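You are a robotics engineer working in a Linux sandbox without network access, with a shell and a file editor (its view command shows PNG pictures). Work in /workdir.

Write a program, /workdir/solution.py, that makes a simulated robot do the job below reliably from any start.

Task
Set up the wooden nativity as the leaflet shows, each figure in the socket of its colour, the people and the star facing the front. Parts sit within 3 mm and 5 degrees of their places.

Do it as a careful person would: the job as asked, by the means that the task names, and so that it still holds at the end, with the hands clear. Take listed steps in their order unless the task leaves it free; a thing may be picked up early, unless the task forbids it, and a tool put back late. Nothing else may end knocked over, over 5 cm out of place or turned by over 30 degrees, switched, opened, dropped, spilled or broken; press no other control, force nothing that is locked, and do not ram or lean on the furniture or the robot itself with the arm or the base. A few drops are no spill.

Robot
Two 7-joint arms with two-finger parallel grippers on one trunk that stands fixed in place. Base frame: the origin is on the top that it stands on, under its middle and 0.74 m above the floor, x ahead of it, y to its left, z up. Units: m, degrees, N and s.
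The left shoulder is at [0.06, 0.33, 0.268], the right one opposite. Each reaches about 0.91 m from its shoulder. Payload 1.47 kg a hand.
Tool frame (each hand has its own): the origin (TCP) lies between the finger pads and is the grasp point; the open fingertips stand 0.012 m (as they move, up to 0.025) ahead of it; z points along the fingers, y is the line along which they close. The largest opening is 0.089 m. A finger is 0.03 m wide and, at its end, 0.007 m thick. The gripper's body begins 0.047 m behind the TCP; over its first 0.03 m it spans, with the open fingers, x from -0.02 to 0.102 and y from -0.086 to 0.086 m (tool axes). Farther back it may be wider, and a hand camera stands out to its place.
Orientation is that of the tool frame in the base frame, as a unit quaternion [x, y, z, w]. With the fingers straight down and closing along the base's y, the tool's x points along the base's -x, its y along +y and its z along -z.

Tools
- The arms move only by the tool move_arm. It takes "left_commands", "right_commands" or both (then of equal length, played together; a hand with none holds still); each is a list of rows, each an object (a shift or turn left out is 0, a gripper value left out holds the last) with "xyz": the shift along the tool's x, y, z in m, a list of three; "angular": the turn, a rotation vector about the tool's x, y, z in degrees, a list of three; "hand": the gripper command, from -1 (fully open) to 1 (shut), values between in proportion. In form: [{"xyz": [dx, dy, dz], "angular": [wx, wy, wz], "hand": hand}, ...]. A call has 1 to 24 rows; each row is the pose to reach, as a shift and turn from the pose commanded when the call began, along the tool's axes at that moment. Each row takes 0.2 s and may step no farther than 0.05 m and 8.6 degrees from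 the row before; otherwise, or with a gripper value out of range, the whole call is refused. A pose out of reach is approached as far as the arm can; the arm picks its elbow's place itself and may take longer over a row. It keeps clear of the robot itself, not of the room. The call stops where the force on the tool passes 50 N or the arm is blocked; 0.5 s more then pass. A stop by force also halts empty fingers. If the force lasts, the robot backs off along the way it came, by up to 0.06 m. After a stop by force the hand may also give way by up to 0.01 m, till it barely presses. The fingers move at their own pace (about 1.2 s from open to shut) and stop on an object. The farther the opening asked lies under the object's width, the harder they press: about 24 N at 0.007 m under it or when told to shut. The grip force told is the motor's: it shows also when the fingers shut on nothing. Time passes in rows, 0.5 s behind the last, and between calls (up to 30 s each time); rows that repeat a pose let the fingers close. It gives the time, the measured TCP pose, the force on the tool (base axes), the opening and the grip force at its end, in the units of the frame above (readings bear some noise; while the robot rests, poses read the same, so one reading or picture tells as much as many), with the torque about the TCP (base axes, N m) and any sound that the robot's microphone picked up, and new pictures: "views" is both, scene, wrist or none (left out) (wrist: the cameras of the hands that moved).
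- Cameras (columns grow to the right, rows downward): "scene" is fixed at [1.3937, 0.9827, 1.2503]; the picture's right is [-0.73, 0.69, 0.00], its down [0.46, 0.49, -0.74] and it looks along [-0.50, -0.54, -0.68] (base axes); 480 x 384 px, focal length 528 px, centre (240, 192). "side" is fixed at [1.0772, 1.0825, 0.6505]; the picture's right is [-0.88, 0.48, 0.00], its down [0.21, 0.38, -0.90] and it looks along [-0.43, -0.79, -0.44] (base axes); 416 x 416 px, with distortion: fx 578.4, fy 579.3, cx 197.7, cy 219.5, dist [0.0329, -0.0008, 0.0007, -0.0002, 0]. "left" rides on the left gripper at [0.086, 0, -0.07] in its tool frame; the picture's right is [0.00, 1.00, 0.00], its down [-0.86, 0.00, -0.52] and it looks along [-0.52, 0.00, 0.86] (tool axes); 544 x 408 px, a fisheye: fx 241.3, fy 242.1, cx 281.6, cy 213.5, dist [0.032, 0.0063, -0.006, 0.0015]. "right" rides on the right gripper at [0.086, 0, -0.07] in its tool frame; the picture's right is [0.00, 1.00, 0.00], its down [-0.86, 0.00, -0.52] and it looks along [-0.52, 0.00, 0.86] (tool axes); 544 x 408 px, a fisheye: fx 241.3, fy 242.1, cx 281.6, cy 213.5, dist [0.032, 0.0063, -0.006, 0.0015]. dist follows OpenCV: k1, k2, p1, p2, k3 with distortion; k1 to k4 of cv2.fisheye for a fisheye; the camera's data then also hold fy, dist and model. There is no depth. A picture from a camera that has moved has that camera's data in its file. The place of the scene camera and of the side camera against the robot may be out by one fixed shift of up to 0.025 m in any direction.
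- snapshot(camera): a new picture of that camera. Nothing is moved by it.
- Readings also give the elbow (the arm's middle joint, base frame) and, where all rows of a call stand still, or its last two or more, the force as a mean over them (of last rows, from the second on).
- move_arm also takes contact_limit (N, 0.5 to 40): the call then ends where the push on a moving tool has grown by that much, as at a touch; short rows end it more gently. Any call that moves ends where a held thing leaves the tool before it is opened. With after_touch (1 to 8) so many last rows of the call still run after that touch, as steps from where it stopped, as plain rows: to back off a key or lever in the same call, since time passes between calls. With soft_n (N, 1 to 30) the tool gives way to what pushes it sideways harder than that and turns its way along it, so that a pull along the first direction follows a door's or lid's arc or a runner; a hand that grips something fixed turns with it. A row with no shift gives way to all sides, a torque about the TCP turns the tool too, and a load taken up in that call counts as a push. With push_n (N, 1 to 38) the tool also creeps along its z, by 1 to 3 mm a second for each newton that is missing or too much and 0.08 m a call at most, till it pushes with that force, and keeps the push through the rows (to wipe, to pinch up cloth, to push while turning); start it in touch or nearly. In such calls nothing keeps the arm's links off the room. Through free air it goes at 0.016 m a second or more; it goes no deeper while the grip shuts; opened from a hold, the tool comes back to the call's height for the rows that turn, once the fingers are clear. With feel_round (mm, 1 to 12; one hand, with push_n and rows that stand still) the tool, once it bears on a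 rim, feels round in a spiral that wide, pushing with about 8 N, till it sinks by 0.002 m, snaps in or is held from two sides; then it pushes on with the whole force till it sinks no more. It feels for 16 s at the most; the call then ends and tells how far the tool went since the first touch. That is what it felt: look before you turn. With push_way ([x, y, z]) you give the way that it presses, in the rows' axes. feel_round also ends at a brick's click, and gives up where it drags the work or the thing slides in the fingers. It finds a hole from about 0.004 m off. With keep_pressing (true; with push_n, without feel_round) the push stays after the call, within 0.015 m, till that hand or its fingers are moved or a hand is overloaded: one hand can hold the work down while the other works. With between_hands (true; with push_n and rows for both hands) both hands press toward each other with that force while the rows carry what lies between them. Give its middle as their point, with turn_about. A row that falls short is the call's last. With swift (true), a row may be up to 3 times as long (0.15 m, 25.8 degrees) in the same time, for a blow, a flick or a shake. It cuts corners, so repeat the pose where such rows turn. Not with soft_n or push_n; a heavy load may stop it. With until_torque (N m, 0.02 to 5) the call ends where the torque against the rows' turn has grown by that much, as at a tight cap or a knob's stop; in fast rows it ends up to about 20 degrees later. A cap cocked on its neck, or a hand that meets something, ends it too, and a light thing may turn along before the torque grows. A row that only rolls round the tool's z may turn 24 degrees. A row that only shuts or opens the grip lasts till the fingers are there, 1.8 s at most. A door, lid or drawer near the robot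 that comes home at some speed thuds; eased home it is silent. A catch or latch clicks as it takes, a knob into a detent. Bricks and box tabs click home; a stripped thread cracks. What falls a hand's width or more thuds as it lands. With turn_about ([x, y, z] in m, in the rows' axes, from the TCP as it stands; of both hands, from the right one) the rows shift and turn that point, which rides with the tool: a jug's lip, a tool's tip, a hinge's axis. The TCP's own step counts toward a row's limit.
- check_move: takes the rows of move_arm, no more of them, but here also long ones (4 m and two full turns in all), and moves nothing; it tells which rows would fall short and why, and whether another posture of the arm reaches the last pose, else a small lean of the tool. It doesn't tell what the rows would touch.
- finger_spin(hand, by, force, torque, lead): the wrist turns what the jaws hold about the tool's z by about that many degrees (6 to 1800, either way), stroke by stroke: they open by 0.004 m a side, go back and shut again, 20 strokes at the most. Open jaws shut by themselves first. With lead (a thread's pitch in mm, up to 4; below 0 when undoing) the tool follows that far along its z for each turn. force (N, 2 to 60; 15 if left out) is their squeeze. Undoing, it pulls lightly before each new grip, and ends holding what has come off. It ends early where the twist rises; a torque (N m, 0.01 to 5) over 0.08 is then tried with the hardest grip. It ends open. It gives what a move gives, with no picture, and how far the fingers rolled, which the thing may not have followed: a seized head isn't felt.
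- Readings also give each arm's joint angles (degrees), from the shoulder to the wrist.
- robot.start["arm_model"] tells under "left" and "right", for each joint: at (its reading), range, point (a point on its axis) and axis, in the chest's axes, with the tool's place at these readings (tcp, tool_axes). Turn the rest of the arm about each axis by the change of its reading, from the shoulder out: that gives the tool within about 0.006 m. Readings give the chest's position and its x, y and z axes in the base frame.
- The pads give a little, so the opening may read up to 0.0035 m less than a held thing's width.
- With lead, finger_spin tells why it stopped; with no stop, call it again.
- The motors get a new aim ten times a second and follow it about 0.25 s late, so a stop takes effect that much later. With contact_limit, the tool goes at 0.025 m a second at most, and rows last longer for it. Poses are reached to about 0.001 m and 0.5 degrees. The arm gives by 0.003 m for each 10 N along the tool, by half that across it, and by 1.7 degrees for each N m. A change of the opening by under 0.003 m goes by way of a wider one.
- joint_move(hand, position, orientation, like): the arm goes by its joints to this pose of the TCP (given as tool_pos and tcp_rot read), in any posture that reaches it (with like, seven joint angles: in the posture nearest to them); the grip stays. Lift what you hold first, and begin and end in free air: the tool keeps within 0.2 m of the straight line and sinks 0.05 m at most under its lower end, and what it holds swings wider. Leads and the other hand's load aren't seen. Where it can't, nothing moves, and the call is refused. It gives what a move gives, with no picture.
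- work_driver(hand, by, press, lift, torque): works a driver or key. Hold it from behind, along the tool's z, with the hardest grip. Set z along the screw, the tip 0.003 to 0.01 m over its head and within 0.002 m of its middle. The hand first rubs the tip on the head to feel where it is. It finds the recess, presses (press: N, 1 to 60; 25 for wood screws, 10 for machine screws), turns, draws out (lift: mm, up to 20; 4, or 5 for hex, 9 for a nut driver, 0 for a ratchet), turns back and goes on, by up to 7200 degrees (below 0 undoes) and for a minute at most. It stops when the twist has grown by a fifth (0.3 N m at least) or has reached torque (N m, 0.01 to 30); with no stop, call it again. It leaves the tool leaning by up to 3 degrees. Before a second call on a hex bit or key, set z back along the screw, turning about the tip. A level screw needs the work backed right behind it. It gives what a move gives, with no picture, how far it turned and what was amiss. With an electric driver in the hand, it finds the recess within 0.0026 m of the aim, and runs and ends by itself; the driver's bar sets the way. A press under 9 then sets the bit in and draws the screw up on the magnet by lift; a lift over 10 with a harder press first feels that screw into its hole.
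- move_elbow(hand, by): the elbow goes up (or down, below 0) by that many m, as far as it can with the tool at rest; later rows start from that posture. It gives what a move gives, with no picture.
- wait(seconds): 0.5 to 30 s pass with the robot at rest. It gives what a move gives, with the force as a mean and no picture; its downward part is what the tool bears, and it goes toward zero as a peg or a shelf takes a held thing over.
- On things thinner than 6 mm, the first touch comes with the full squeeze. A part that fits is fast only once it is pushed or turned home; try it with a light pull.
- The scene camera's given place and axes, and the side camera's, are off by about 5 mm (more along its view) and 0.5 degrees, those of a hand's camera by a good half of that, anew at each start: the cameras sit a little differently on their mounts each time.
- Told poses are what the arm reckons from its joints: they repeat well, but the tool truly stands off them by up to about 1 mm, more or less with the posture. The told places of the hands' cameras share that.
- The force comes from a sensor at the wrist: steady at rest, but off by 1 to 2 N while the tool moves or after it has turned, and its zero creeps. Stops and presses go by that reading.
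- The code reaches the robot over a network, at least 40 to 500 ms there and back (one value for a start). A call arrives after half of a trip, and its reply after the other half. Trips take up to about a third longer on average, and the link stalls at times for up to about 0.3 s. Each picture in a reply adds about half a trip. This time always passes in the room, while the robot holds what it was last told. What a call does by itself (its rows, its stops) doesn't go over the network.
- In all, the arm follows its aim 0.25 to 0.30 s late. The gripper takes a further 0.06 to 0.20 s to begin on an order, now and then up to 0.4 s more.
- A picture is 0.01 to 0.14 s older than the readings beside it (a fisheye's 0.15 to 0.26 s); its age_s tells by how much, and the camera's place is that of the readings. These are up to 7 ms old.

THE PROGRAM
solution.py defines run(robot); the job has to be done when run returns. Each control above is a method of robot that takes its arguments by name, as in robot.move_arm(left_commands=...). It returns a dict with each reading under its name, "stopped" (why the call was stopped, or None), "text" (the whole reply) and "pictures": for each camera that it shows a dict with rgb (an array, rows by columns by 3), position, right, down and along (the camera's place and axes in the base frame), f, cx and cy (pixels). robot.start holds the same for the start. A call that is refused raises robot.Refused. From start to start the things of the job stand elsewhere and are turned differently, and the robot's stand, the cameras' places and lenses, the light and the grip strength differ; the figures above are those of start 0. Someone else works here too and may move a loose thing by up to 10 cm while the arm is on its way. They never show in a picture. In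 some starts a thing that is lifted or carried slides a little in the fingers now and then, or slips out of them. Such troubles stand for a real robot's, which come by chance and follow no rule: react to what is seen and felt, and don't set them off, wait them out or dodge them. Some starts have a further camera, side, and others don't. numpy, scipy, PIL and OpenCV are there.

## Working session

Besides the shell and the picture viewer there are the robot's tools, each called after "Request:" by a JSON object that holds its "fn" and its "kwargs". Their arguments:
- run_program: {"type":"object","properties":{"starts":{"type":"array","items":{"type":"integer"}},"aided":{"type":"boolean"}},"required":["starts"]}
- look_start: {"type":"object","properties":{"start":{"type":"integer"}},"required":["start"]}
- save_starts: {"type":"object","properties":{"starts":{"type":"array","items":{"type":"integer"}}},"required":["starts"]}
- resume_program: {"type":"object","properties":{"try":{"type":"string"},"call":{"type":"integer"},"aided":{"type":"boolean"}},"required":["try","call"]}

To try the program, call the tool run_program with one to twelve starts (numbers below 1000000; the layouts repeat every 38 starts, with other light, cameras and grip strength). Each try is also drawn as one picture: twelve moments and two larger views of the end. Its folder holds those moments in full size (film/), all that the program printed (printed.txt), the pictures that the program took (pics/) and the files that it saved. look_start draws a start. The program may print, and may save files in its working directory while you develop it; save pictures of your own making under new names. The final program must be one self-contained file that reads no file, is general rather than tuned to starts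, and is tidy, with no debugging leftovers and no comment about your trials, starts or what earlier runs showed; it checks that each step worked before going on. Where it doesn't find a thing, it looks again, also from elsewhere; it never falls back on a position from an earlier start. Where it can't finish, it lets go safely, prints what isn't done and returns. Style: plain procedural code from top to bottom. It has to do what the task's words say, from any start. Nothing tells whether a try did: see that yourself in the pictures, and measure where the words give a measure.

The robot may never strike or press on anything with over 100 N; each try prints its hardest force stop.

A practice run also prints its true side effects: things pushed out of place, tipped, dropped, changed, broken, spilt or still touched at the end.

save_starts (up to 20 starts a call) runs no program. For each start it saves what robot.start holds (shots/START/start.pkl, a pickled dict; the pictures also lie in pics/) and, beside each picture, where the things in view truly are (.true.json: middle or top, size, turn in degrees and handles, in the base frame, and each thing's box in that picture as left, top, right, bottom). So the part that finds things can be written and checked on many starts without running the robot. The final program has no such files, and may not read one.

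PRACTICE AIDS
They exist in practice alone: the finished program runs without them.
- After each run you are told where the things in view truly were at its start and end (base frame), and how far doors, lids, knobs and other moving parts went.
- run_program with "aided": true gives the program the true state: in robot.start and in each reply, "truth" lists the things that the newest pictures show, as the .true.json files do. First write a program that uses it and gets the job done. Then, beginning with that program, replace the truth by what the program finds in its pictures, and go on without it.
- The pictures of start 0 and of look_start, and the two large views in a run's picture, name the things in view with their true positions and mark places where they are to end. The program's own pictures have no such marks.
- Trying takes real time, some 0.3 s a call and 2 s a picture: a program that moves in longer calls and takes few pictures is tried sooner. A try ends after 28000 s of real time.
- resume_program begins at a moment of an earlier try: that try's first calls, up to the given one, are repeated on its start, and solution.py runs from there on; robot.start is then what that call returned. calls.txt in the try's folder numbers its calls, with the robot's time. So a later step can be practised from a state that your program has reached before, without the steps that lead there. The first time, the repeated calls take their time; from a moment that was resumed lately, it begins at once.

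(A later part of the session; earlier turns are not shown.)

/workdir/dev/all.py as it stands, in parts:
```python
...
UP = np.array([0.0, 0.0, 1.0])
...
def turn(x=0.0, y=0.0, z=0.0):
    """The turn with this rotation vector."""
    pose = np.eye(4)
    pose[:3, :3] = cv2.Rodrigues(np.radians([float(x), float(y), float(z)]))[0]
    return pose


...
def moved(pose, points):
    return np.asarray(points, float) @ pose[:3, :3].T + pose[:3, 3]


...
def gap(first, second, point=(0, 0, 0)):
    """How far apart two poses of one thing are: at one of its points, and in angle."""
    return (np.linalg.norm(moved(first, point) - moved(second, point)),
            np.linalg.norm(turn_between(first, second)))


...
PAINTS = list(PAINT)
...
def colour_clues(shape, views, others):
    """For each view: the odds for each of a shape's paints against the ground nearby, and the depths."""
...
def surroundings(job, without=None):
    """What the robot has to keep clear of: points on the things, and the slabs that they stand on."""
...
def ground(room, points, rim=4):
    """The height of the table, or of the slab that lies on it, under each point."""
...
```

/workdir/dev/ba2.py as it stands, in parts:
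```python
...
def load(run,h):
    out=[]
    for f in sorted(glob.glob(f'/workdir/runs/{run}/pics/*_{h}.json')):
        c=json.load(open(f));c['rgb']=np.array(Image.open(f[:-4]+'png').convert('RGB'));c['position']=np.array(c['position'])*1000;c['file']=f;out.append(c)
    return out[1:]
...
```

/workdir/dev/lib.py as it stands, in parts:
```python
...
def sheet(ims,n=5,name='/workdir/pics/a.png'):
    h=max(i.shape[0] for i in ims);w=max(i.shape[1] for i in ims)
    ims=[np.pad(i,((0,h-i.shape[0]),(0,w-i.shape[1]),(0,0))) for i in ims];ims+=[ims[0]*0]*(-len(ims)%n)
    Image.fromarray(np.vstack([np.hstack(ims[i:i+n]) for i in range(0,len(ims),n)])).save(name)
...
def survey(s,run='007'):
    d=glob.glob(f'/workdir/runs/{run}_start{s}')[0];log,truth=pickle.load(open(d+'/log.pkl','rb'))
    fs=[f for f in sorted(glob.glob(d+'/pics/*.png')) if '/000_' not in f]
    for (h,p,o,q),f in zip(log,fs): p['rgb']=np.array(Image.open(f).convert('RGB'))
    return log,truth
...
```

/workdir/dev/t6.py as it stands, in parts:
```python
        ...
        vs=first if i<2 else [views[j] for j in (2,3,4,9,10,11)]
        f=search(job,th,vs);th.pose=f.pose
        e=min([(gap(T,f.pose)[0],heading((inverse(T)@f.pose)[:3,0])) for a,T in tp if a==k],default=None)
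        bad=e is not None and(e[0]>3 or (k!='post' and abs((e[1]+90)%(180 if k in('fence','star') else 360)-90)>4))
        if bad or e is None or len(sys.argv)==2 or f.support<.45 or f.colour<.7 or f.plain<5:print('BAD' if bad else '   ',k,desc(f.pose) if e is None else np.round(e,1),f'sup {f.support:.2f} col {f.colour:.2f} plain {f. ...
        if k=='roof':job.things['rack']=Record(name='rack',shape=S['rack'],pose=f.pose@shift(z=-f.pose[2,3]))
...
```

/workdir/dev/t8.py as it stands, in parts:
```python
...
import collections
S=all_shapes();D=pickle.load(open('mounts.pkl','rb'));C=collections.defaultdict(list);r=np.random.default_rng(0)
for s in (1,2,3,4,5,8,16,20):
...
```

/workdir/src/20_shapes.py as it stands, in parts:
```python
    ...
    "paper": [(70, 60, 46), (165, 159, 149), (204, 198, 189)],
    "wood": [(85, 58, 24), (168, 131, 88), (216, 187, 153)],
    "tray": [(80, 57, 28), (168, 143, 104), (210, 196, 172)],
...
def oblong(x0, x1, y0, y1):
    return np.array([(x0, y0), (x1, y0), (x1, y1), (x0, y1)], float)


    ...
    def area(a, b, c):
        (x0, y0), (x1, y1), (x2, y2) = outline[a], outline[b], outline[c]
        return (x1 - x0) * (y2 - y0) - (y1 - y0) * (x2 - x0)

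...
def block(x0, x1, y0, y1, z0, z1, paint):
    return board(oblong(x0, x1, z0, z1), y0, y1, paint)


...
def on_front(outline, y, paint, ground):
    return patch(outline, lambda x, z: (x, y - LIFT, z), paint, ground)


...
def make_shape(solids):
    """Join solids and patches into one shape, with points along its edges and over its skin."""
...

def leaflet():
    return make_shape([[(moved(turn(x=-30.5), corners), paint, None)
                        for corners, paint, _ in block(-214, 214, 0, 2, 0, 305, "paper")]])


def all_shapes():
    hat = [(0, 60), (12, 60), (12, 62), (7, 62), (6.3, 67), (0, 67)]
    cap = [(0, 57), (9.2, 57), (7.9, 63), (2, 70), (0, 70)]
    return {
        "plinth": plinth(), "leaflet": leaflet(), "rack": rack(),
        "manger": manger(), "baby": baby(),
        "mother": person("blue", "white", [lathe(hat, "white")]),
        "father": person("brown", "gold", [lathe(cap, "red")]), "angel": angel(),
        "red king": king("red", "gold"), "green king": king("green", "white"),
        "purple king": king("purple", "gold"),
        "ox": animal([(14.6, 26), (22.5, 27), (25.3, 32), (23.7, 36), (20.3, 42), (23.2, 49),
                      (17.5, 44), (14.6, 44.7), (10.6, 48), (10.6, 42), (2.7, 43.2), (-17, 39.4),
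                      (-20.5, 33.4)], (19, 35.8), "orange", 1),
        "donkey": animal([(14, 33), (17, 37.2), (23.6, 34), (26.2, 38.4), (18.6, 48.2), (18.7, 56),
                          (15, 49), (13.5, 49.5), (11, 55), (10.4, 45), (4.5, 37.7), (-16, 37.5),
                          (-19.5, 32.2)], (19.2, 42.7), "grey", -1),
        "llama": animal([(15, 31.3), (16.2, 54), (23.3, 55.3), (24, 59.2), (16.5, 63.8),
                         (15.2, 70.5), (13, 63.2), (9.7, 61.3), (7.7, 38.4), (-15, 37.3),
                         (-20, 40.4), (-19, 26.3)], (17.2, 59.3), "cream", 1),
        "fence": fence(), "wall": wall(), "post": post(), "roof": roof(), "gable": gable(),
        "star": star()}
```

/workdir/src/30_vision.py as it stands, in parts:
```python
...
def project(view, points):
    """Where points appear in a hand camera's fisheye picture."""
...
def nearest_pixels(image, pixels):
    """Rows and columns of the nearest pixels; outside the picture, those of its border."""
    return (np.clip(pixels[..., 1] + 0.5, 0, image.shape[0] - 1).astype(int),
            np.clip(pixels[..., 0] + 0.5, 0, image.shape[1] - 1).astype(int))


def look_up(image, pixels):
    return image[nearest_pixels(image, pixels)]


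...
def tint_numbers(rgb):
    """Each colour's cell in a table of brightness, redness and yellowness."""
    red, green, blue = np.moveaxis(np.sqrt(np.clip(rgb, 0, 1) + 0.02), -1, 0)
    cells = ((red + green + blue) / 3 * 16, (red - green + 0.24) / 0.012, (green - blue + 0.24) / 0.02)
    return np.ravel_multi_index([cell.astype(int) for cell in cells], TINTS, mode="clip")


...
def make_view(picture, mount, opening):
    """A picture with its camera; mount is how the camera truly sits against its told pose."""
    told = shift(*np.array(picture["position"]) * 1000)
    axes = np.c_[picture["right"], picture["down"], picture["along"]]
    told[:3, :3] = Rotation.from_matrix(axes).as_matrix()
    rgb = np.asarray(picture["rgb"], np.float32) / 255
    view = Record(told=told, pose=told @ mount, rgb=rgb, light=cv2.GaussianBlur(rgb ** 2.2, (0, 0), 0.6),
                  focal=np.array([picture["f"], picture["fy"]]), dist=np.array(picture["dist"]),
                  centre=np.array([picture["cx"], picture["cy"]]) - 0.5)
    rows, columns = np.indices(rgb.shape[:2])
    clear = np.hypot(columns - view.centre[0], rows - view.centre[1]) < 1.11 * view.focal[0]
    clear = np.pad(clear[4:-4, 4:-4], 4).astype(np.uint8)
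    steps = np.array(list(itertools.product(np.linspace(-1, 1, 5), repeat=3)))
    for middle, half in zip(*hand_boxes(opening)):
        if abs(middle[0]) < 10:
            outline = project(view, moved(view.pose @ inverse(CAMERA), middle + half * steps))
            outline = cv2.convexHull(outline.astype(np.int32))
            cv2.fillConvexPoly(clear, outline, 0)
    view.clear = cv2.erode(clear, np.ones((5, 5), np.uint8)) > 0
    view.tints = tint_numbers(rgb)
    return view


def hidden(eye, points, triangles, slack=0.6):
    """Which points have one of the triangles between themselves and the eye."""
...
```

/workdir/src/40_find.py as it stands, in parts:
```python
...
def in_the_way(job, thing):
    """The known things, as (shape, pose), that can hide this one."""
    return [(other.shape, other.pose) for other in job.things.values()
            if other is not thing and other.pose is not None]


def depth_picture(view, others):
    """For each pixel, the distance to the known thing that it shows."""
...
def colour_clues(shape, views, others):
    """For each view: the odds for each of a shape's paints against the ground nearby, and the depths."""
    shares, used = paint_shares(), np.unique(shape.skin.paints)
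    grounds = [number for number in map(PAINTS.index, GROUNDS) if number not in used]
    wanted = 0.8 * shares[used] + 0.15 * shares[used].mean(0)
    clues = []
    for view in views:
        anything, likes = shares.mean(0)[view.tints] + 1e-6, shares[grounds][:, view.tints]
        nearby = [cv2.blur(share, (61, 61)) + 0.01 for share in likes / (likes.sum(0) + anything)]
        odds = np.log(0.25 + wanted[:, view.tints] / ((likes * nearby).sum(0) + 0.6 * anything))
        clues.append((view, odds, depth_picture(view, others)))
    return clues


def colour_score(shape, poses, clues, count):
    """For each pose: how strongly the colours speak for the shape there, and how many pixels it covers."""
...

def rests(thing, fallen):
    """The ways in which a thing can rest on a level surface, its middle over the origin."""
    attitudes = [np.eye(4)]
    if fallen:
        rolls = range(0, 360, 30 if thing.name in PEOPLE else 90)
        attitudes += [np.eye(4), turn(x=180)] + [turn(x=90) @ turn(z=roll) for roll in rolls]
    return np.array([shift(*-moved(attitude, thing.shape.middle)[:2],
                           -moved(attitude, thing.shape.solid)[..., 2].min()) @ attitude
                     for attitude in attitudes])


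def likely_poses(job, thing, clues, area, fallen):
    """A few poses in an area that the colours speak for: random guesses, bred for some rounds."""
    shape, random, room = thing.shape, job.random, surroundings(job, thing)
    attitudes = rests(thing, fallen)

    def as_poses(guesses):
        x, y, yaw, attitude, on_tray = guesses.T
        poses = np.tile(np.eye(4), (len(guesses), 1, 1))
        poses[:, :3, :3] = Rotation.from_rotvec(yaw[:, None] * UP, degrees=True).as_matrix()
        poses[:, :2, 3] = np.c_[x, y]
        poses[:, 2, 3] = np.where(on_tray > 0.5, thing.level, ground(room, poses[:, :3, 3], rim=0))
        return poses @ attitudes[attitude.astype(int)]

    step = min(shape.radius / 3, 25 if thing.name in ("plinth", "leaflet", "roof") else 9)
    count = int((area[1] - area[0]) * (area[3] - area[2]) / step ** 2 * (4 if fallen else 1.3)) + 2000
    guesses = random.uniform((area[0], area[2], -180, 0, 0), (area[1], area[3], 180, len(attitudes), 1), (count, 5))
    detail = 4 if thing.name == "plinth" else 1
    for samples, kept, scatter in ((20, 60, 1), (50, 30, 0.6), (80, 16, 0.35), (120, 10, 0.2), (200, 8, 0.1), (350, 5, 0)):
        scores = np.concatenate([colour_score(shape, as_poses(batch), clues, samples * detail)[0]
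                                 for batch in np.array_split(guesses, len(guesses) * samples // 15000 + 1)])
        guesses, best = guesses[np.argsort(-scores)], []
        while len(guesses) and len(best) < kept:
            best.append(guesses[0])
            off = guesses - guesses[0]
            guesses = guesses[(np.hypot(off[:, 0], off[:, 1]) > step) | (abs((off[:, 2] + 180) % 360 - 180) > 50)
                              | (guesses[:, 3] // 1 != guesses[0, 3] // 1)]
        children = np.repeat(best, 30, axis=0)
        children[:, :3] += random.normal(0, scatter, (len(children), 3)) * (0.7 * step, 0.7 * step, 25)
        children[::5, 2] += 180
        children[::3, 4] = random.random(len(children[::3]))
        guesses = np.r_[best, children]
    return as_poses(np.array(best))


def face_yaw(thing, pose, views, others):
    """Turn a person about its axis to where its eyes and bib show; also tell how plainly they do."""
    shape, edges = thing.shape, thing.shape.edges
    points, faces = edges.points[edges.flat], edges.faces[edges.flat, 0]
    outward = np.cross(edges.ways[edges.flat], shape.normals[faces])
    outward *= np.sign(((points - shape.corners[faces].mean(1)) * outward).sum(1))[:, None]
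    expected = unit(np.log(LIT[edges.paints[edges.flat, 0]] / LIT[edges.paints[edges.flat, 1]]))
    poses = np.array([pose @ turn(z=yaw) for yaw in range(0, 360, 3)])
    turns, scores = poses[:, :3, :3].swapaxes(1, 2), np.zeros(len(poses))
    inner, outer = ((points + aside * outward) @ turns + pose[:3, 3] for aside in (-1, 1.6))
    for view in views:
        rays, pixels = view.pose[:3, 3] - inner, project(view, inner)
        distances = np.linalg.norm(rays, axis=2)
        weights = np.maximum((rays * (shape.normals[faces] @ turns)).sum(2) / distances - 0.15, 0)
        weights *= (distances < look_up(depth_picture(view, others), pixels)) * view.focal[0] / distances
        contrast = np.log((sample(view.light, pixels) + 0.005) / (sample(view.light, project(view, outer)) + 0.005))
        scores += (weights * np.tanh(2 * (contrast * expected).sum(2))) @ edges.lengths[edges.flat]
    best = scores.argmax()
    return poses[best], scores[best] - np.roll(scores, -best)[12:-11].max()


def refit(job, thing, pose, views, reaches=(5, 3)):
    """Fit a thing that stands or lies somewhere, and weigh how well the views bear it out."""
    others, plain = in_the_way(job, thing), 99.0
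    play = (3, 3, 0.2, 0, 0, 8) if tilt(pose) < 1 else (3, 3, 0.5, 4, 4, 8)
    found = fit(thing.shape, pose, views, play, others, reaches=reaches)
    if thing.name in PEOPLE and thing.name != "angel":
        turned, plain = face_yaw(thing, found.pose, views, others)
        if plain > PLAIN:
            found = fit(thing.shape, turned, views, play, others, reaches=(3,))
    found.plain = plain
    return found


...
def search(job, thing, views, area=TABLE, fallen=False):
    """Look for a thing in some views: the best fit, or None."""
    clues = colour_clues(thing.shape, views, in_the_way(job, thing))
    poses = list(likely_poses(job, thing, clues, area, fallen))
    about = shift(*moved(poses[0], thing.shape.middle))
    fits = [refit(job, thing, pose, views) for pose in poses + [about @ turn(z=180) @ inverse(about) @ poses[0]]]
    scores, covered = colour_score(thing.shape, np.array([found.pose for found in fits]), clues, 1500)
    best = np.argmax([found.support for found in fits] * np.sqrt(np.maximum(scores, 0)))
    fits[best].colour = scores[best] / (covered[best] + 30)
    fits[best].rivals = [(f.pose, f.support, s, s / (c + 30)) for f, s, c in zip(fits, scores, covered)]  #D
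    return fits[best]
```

```bash
cd /workdir/dev; cat > t7.py <<'E'
from lib import *
S=all_shapes();D=pickle.load(open('mounts.pkl','rb'));s=2
log,truth=survey(s);views=[make_view(p,D[s,h],o) for h,p,o,q in log];ims=[]
for j,ps in((1,['plinth sand','star gold','leaflet paper']),(4,['gable white','star gold','leaflet paper']),(11,['donkey grey','llama cream','angel white']),(9,['donkey grey','llama cream','angel white'])):
    v=views[j];ims.append((v.rgb*255*(.5+.5*v.clear[...,None])).astype('u1'))
    for p in ps:
        k,p=p.split();o=colour_clues(S[k],[v],[])[0][1][list(np.unique(S[k].skin.paints)).index(PAINTS.index(p))]
        ims.append(np.dstack([np.clip(o*100,0,255),np.clip(o*100,0,255),np.clip(-o*70,0,255)]).astype('u1'))
sheet([cv2.resize(i[::-1,::-1],(480,360)) for i in ims],4)
E
python3 t7.py
```

```text
(no output)
```

View /workdir/pics/a.png

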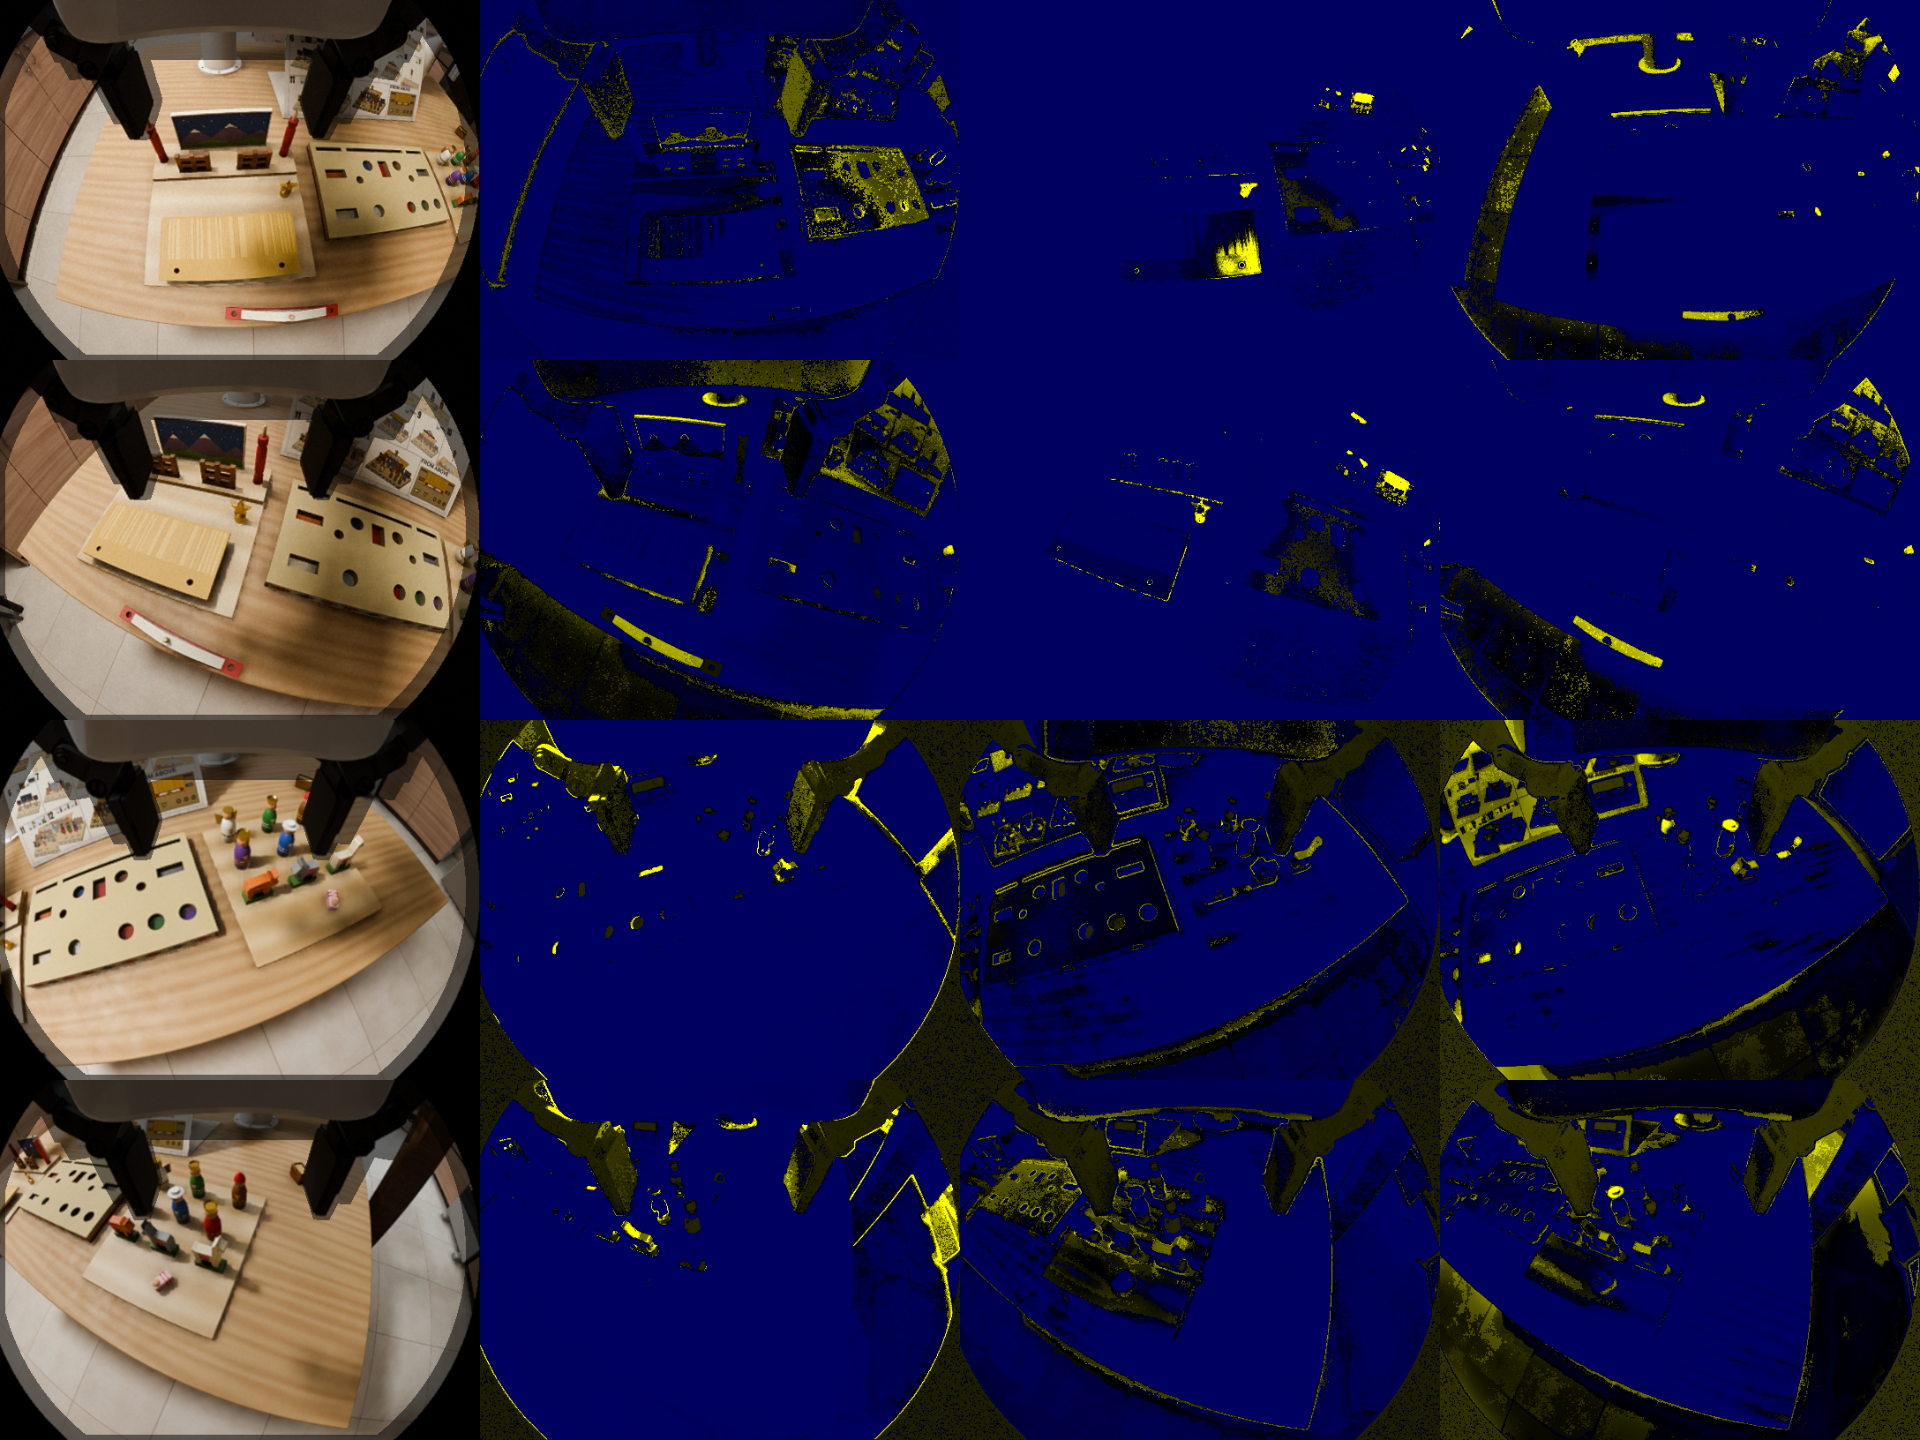

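```bash
cd /workdir; python3 - <<'E'
f='/workdir/src/40_find.py';s=open(f).read()
s=s.replace('''        clues.append((view, odds, depth_picture(view, others)))
''','''        if shape.radius < 92:
            width = int(90 * view.focal[0] / view.pose[2, 3])
            odds -= [np.maximum(cv2.blur(paint, (width, width)) + 0.5, 0) for paint in odds]
        clues.append((view, odds, depth_picture(view, others)))
''')
a=s.index('def likely_poses');b=s.index('def face_yaw')
s=s[:a]+'''def likely_poses(job, thing, clues, area, fallen):
    """A few poses in an area that the colours speak for.

    Guesses begin with one point of the skin where the views agree on its paint, and the best of
    them are bred for some rounds.
    """
    shape, random, room = thing.shape, job.random, surroundings(job, thing)
    attitudes = rests(thing, fallen)

    def levels(guesses):
        return np.where(guesses[:, 4] > 0.5, thing.level, ground(room, guesses[:, :3] * (1, 1, 0), rim=0))

    def as_poses(guesses):
        poses = np.tile(np.eye(4), (len(guesses), 1, 1))
        poses[:, :3, :3] = Rotation.from_rotvec(guesses[:, 2:3] * UP, degrees=True).as_matrix()
        poses[:, :3, 3] = np.c_[guesses[:, :2], levels(guesses)]
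        return poses @ attitudes[guesses[:, 3].astype(int)]

    count = int((area[1] - area[0]) * (area[3] - area[2]) / 6) + 20000
    guesses = random.uniform((area[0], area[2], 0, 0, 0), (area[1], area[3], 0, len(attitudes), 1), (count, 5))
    anchors = random.integers(0, len(shape.skin.points), count)
    heights = np.array([moved(attitude, shape.skin.points)[:, 2] for attitude in attitudes])
    spots = np.c_[guesses[:, :2], levels(guesses) + heights[guesses[:, 3].astype(int), anchors]]
    paints, heat = np.unique(shape.skin.paints, return_inverse=True)[1][anchors], np.zeros(count)
    for view, odds, depths in clues:
        pixels = nearest_pixels(depths, project(view, spots))
        heat += odds[(paints, *pixels)] * (np.linalg.norm(spots - view.pose[:3, 3], axis=1) < depths[pixels] - 4)
    hottest = np.argsort(-heat)[:count // 12]
    cells = np.c_[spots[hottest] // (shape.radius / 8), paints[hottest]]
    hottest = np.repeat(hottest[np.sort(np.unique(cells, axis=0, return_index=True)[1])[:400]], 15)
    guesses = guesses[hottest]
    guesses[:, 2] = random.uniform(-180, 180, len(guesses))
    guesses[:, :2] -= (as_poses(guesses) @ np.c_[shape.skin.points, np.ones(len(shape.skin.points))][
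        anchors[hottest], :, None])[:, :2, 0] - guesses[:, :2]

    step, detail = min(shape.radius / 3, 9 + shape.radius / 20), 1 + int(shape.radius / 70)
    for samples, kept, scatter in ((25, 50, 1), (50, 25, 0.6), (80, 14, 0.35), (120, 9, 0.2), (200, 7, 0.1), (300, 5, 0)):
        scores = np.concatenate([colour_score(shape, as_poses(batch), clues, samples * detail)[0]
                                 for batch in np.array_split(guesses, len(guesses) * samples // 15000 + 1)])
        guesses, best = guesses[np.argsort(-scores)], []
        while len(guesses) and len(best) < kept:
            best.append(guesses[0])
            off = guesses - guesses[0]
            guesses = guesses[(np.hypot(off[:, 0], off[:, 1]) > step) | (abs((off[:, 2] + 180) % 360 - 180) > 50)
                              | (guesses[:, 3] // 1 != guesses[0, 3] // 1)]
        children = np.repeat(best, 24, axis=0)
        children[:, :3] += random.normal(0, scatter, (len(children), 3)) * (0.7 * step, 0.7 * step, 25 / detail)
        children[::5, 2] += 180
        children[::3, 4] = random.random(len(children[::3]))
        guesses = np.r_[best, children]
    return as_poses(np.array(best))


'''+s[b:]
s=s.replace('''    others, plain = in_the_way(job, thing), 99.0
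''','''    others, plain = in_the_way(job, thing), 99.0
    views = [view for view in views if gap(view.pose, pose)[0] < 400 + thing.shape.radius]
''')
open(f,'w').write(s)
E
cd dev; sed -i 's/vs=first if i<2 else .*/vs=first if i<2 else [views[j] for j in (0,1,2,3,4,9,10,11)]/; s/f=search(job,th,vs);/f=search(job,th,vs,(60,400,-350,350) if i==1 else TABLE);/' t6.py; python3 t6.py 2
```

```text
-- 2
    plinth [2.3 0.9] sup 0.65 col 0.20 plain 99.0 0.5s
    leaflet (117.7,-31.4,1.0) yaw -38.6 tilt 0.0 sup 0.36 col 0.29 plain 99.0 0.3s
    roof [0.6 0.2] sup 0.60 col 1.53 plain 99.0 0.9s
    wall [ 1.5 -0.2] sup 0.64 col 1.67 plain 99.0 0.9s
    post [  2.  -35.8] sup 0.78 col 1.88 plain 99.0 0.7s
    post [   1.4 -123.2] sup 0.79 col 1.42 plain 99.0 0.7s
    fence [   0.8 -179.5] sup 0.68 col 2.43 plain 99.0 0.7s
    fence [   1.3 -179.7] sup 0.65 col 2.36 plain 99.0 0.7s
    gable [ 1.  -0.5] sup 0.74 col 0.31 plain 99.0 1.1s
    mother [ 1.3 -1.5] sup 0.62 col 0.93 plain 10.8 1.0s
    purple king [1.4 0.3] sup 0.58 col 1.31 plain 12.6 0.9s
    green king [ 1.4 -0.3] sup 0.61 col 0.99 plain 17.7 1.0s
BAD red king [  1.5 -10.2] sup 0.55 col 1.53 plain 6.5 1.0s
    father [ 1.3 -0.7] sup 0.61 col 1.48 plain 12.2 1.0s
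    ox [1.  0.1] sup 0.59 col 1.66 plain 99.0 0.7s
    donkey [1.3 0.1] sup 0.57 col 0.44 plain 99.0 0.8s
    angel [ 1.  -1.4] sup 0.69 col 0.32 plain 99.0 0.7s
BAD llama [ 8.6 11.9] sup 0.30 col 0.03 plain 99.0 0.7s
    manger (280.8,482.3,0.0) yaw -52.1 tilt 0.0 sup 0.56 col 1.72 plain 99.0 0.6s
    baby (571.8,344.9,8.0) yaw -116.5 tilt 0.0 sup 0.57 col 1.74 plain 99.0 0.7s
    star [  1.1 178.9] sup 0.73 col 1.66 plain 99.0 0.6s
```

```bash
cd /workdir; python3 - <<'E'
f='/workdir/src/40_find.py';s=open(f).read()
s=s.replace('''def rests(''','''def line_score(shape, poses, views, count):
    """For each pose: how well the lines in the pictures run along the shape's sharp and painted edges."""
    edges, turns = shape.edges, poses[:, :3, :3].swapaxes(1, 2)
    run = np.cumsum(edges.lengths * (edges.sharp | edges.flat))
    chosen = np.searchsorted(run, (np.arange(count) + 0.5) * run[-1] / count)
    points, ways = edges.points[chosen] @ turns + poses[:, None, :3, 3], edges.ways[chosen] @ turns
    normals, score = [shape.normals[faces] @ turns for faces in edges.faces[chosen].T], 0
    for view in views:
        front, back = (np.einsum("ijk,ijk->ij", view.pose[:3, 3] - points, sides) > 0 for sides in normals)
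        pixels = project(view, points)
        along = (project(view, points + ways) - pixels) @ (1, 1j) + 1e-6
        lines = (look_up(view.lines, pixels) * along.conj() / along).real
        score += (lines * abs(along) * (front | back)).sum(1) * run[-1] / count
    return score


def rests(''')
s=s.replace('''colour_score(shape, as_poses(batch), clues, samples * detail)[0]
                                 for batch in np.array_split(guesses, len(guesses) * samples // 15000 + 1)])''','''
            colour_score(shape, poses, clues, samples * detail)[0]
            + (3 * line_score(shape, poses, [clue[0] for clue in clues], samples * detail) if scatter < 1 else 0)
            for poses in np.array_split(as_poses(guesses), len(guesses) * samples // 15000 + 1)])''')
s=s.replace('''    best = np.argmax([found.support for found in fits] * np.sqrt(np.maximum(scores, 0)))
''','''    best = np.argmax(scores + [8 * (found.support - 0.25) * found.count for found in fits])
''')
open(f,'w').write(s)
f='/workdir/src/30_vision.py';s=open(f).read()
s=s.replace('''    view.tints = tint_numbers(rgb)
''','''    view.tints = tint_numbers(rgb)
    down, right = np.gradient(np.log(view.light + 0.01), axis=(0, 1))
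    ways = (down - 1j * right) ** 2  # Squared, so that a line has one value whichever way it runs.
    view.lines = gaussian_filter(view.clear * ways.sum(2) / (abs(ways).sum(2) + 0.03), 0.8)
''')
open(f,'w').write(s)
f='/workdir/src/20_shapes.py';s=open(f).read()
a=s.index('def leaflet');b=s.index('def all_shapes')
s=s[:a]+'''def leaflet():
    sheet = block(-214, 214, 0, 2, 0, 305, "paper") + on_front(oblong(-200, 200, 14, 260), 0, "print", "print")
    return make_shape([[(moved(turn(x=-30.5), corners), *paints) for corners, *paints in sheet]])


'''+s[b:]
s=s.replace('''    "wood": [''','''    "print": [(50, 40, 28), (165, 140, 95), (200, 194, 185)],
    "wood": [''')
open(f,'w').write(s)
E
cd dev; sed -i 's/or f.support<.45 or f.colour<.7 or f.plain<5/or f.support<.45 or f.colour<.0 or f.plain<4/' t6.py; python3 t6.py 1 2 3 4 5 8 16 20
```

```text
-- 1
    leaflet (131.3,205.3,1.0) yaw -77.8 tilt 0.0 sup 0.45 col 0.69 plain 99.0 0.6s
BAD roof [  1.2 180. ] sup 0.70 col 1.81 plain 99.0 1.3s
BAD gable [   8.1 -179.7] sup 0.66 col 0.27 plain 99.0 1.3s
    mother [1.6 2.4] sup 0.65 col 1.01 plain 3.9 1.1s
BAD red king [1.3 4.2] sup 0.61 col 1.38 plain 10.8 1.1s
    manger (508.9,516.7,0.0) yaw -155.1 tilt 0.0 sup 0.62 col 2.14 plain 99.0 0.9s
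    baby (628.1,409.9,8.0) yaw 89.2 tilt 0.0 sup 0.64 col 1.61 plain 99.0 0.9s
-- 2
    leaflet (387.8,581.0,1.1) yaw -144.7 tilt 0.0 sup 0.11 col 0.20 plain 99.0 0.6s
BAD red king [ 1.5 -7.9] sup 0.56 col 1.55 plain 3.2 1.0s
    manger (430.3,-253.8,20.1) yaw -5.9 tilt 0.0 sup 0.38 col 1.36 plain 99.0 0.9s
    baby (571.8,344.9,8.0) yaw -116.6 tilt 0.0 sup 0.59 col 1.82 plain 99.0 0.9s
-- 3
BAD plinth [ 5.6 -1.1] sup 0.53 col 0.80 plain 99.0 0.6s
    leaflet (57.5,-73.3,1.0) yaw -59.7 tilt 0.0 sup 0.00 col 0.77 plain 99.0 0.6s
BAD roof [  0.5 180. ] sup 0.54 col 1.83 plain 99.0 1.3s
BAD gable [  1. 180.] sup 0.68 col 0.19 plain 99.0 1.4s
BAD red king [  1.2 117.5] sup 0.56 col 1.39 plain 0.9 1.0s
    manger (370.4,314.7,-0.2) yaw -74.2 tilt 0.0 sup 0.70 col 1.70 plain 99.0 0.9s
    baby (634.3,358.6,8.1) yaw 88.7 tilt 0.0 sup 0.61 col 1.33 plain 99.0 0.9s
-- 4
    leaflet (200.2,-184.7,1.0) yaw -117.1 tilt 0.0 sup 0.37 col 0.82 plain 99.0 0.6s
BAD gable [  1.6 179.4] sup 0.71 col 0.48 plain 99.0 1.3s
    red king [1.2 2.9] sup 0.53 col 1.07 plain 0.7 1.0s
    manger (707.5,76.3,0.1) yaw 90.2 tilt 0.0 sup 0.52 col 2.02 plain 99.0 0.9s
    baby (614.1,327.5,8.0) yaw -179.0 tilt 0.0 sup 0.61 col 2.20 plain 99.0 0.9s
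-- 5
    leaflet (387.2,-73.1,1.0) yaw 157.5 tilt 0.0 sup 0.27 col 0.15 plain 99.0 0.6s
    mother [ 1.2 -0.8] sup 0.53 col 0.63 plain 2.4 1.1s
    red king [ 1.2 -0.9] sup 0.50 col 1.23 plain 1.5 1.0s
BAD donkey [ 8.3 -0.6] sup 0.50 col 0.56 plain 99.0 0.9s
BAD llama [741.4 -17.7] sup 0.21 col 0.41 plain 99.0 0.9s
    manger (265.2,409.0,-0.0) yaw -5.0 tilt 0.0 sup 0.56 col 1.80 plain 99.0 0.8s
    baby (645.9,311.1,7.9) yaw -127.2 tilt 0.0 sup 0.52 col 1.15 plain 99.0 0.9s
-- 8
BAD plinth [ 3.1 -0.4] sup 0.64 col 1.12 plain 99.0 0.6s
    leaflet (523.5,580.6,1.0) yaw -171.9 tilt 0.0 sup 0.12 col 1.04 plain 99.0 0.6s
    mother [0.9 2.7] sup 0.59 col 0.80 plain 3.8 1.0s
BAD red king [ 0.7 31.2] sup 0.54 col 1.31 plain 1.1 1.0s
    manger (294.8,371.1,0.0) yaw 179.3 tilt 0.0 sup 0.00 col 1.85 plain 99.0 0.8s
    baby (643.4,320.3,8.1) yaw -43.0 tilt 0.0 sup 0.61 col 1.66 plain 99.0 0.9s
-- 16
BAD plinth [4.2 0.5] sup 0.69 col 0.76 plain 99.0 0.5s
    leaflet (486.1,544.6,1.0) yaw -162.6 tilt 0.0 sup 0.20 col 1.05 plain 99.0 0.6s
BAD roof [  0.7 179.9] sup 0.57 col 1.37 plain 99.0 1.3s
BAD red king [  2.  179.6] sup 0.55 col 1.33 plain 1.3 1.0s
    manger (658.7,162.9,-0.0) yaw -28.1 tilt 0.0 sup 0.58 col 1.94 plain 99.0 0.9s
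    baby (583.7,261.0,8.0) yaw 90.9 tilt 0.0 sup 0.53 col 1.36 plain 99.0 0.8s
-- 20
    leaflet (190.2,75.9,1.0) yaw -88.9 tilt 0.0 sup 0.33 col 0.40 plain 99.0 0.6s
BAD roof [   0.5 -179.7] sup 0.61 col 1.39 plain 99.0 1.3s
BAD gable [   0.7 -179.5] sup 0.61 col 0.10 plain 99.0 1.3s
    mother [0.6 2.5] sup 0.65 col 1.09 plain 1.7 1.1s
    manger (497.1,554.4,-0.1) yaw -174.0 tilt 0.0 sup 0.65 col 2.33 plain 99.0 0.8s
    baby (613.4,400.4,8.1) yaw -45.4 tilt 0.0 sup 0.62 col 1.41 plain 99.0 0.8s
```

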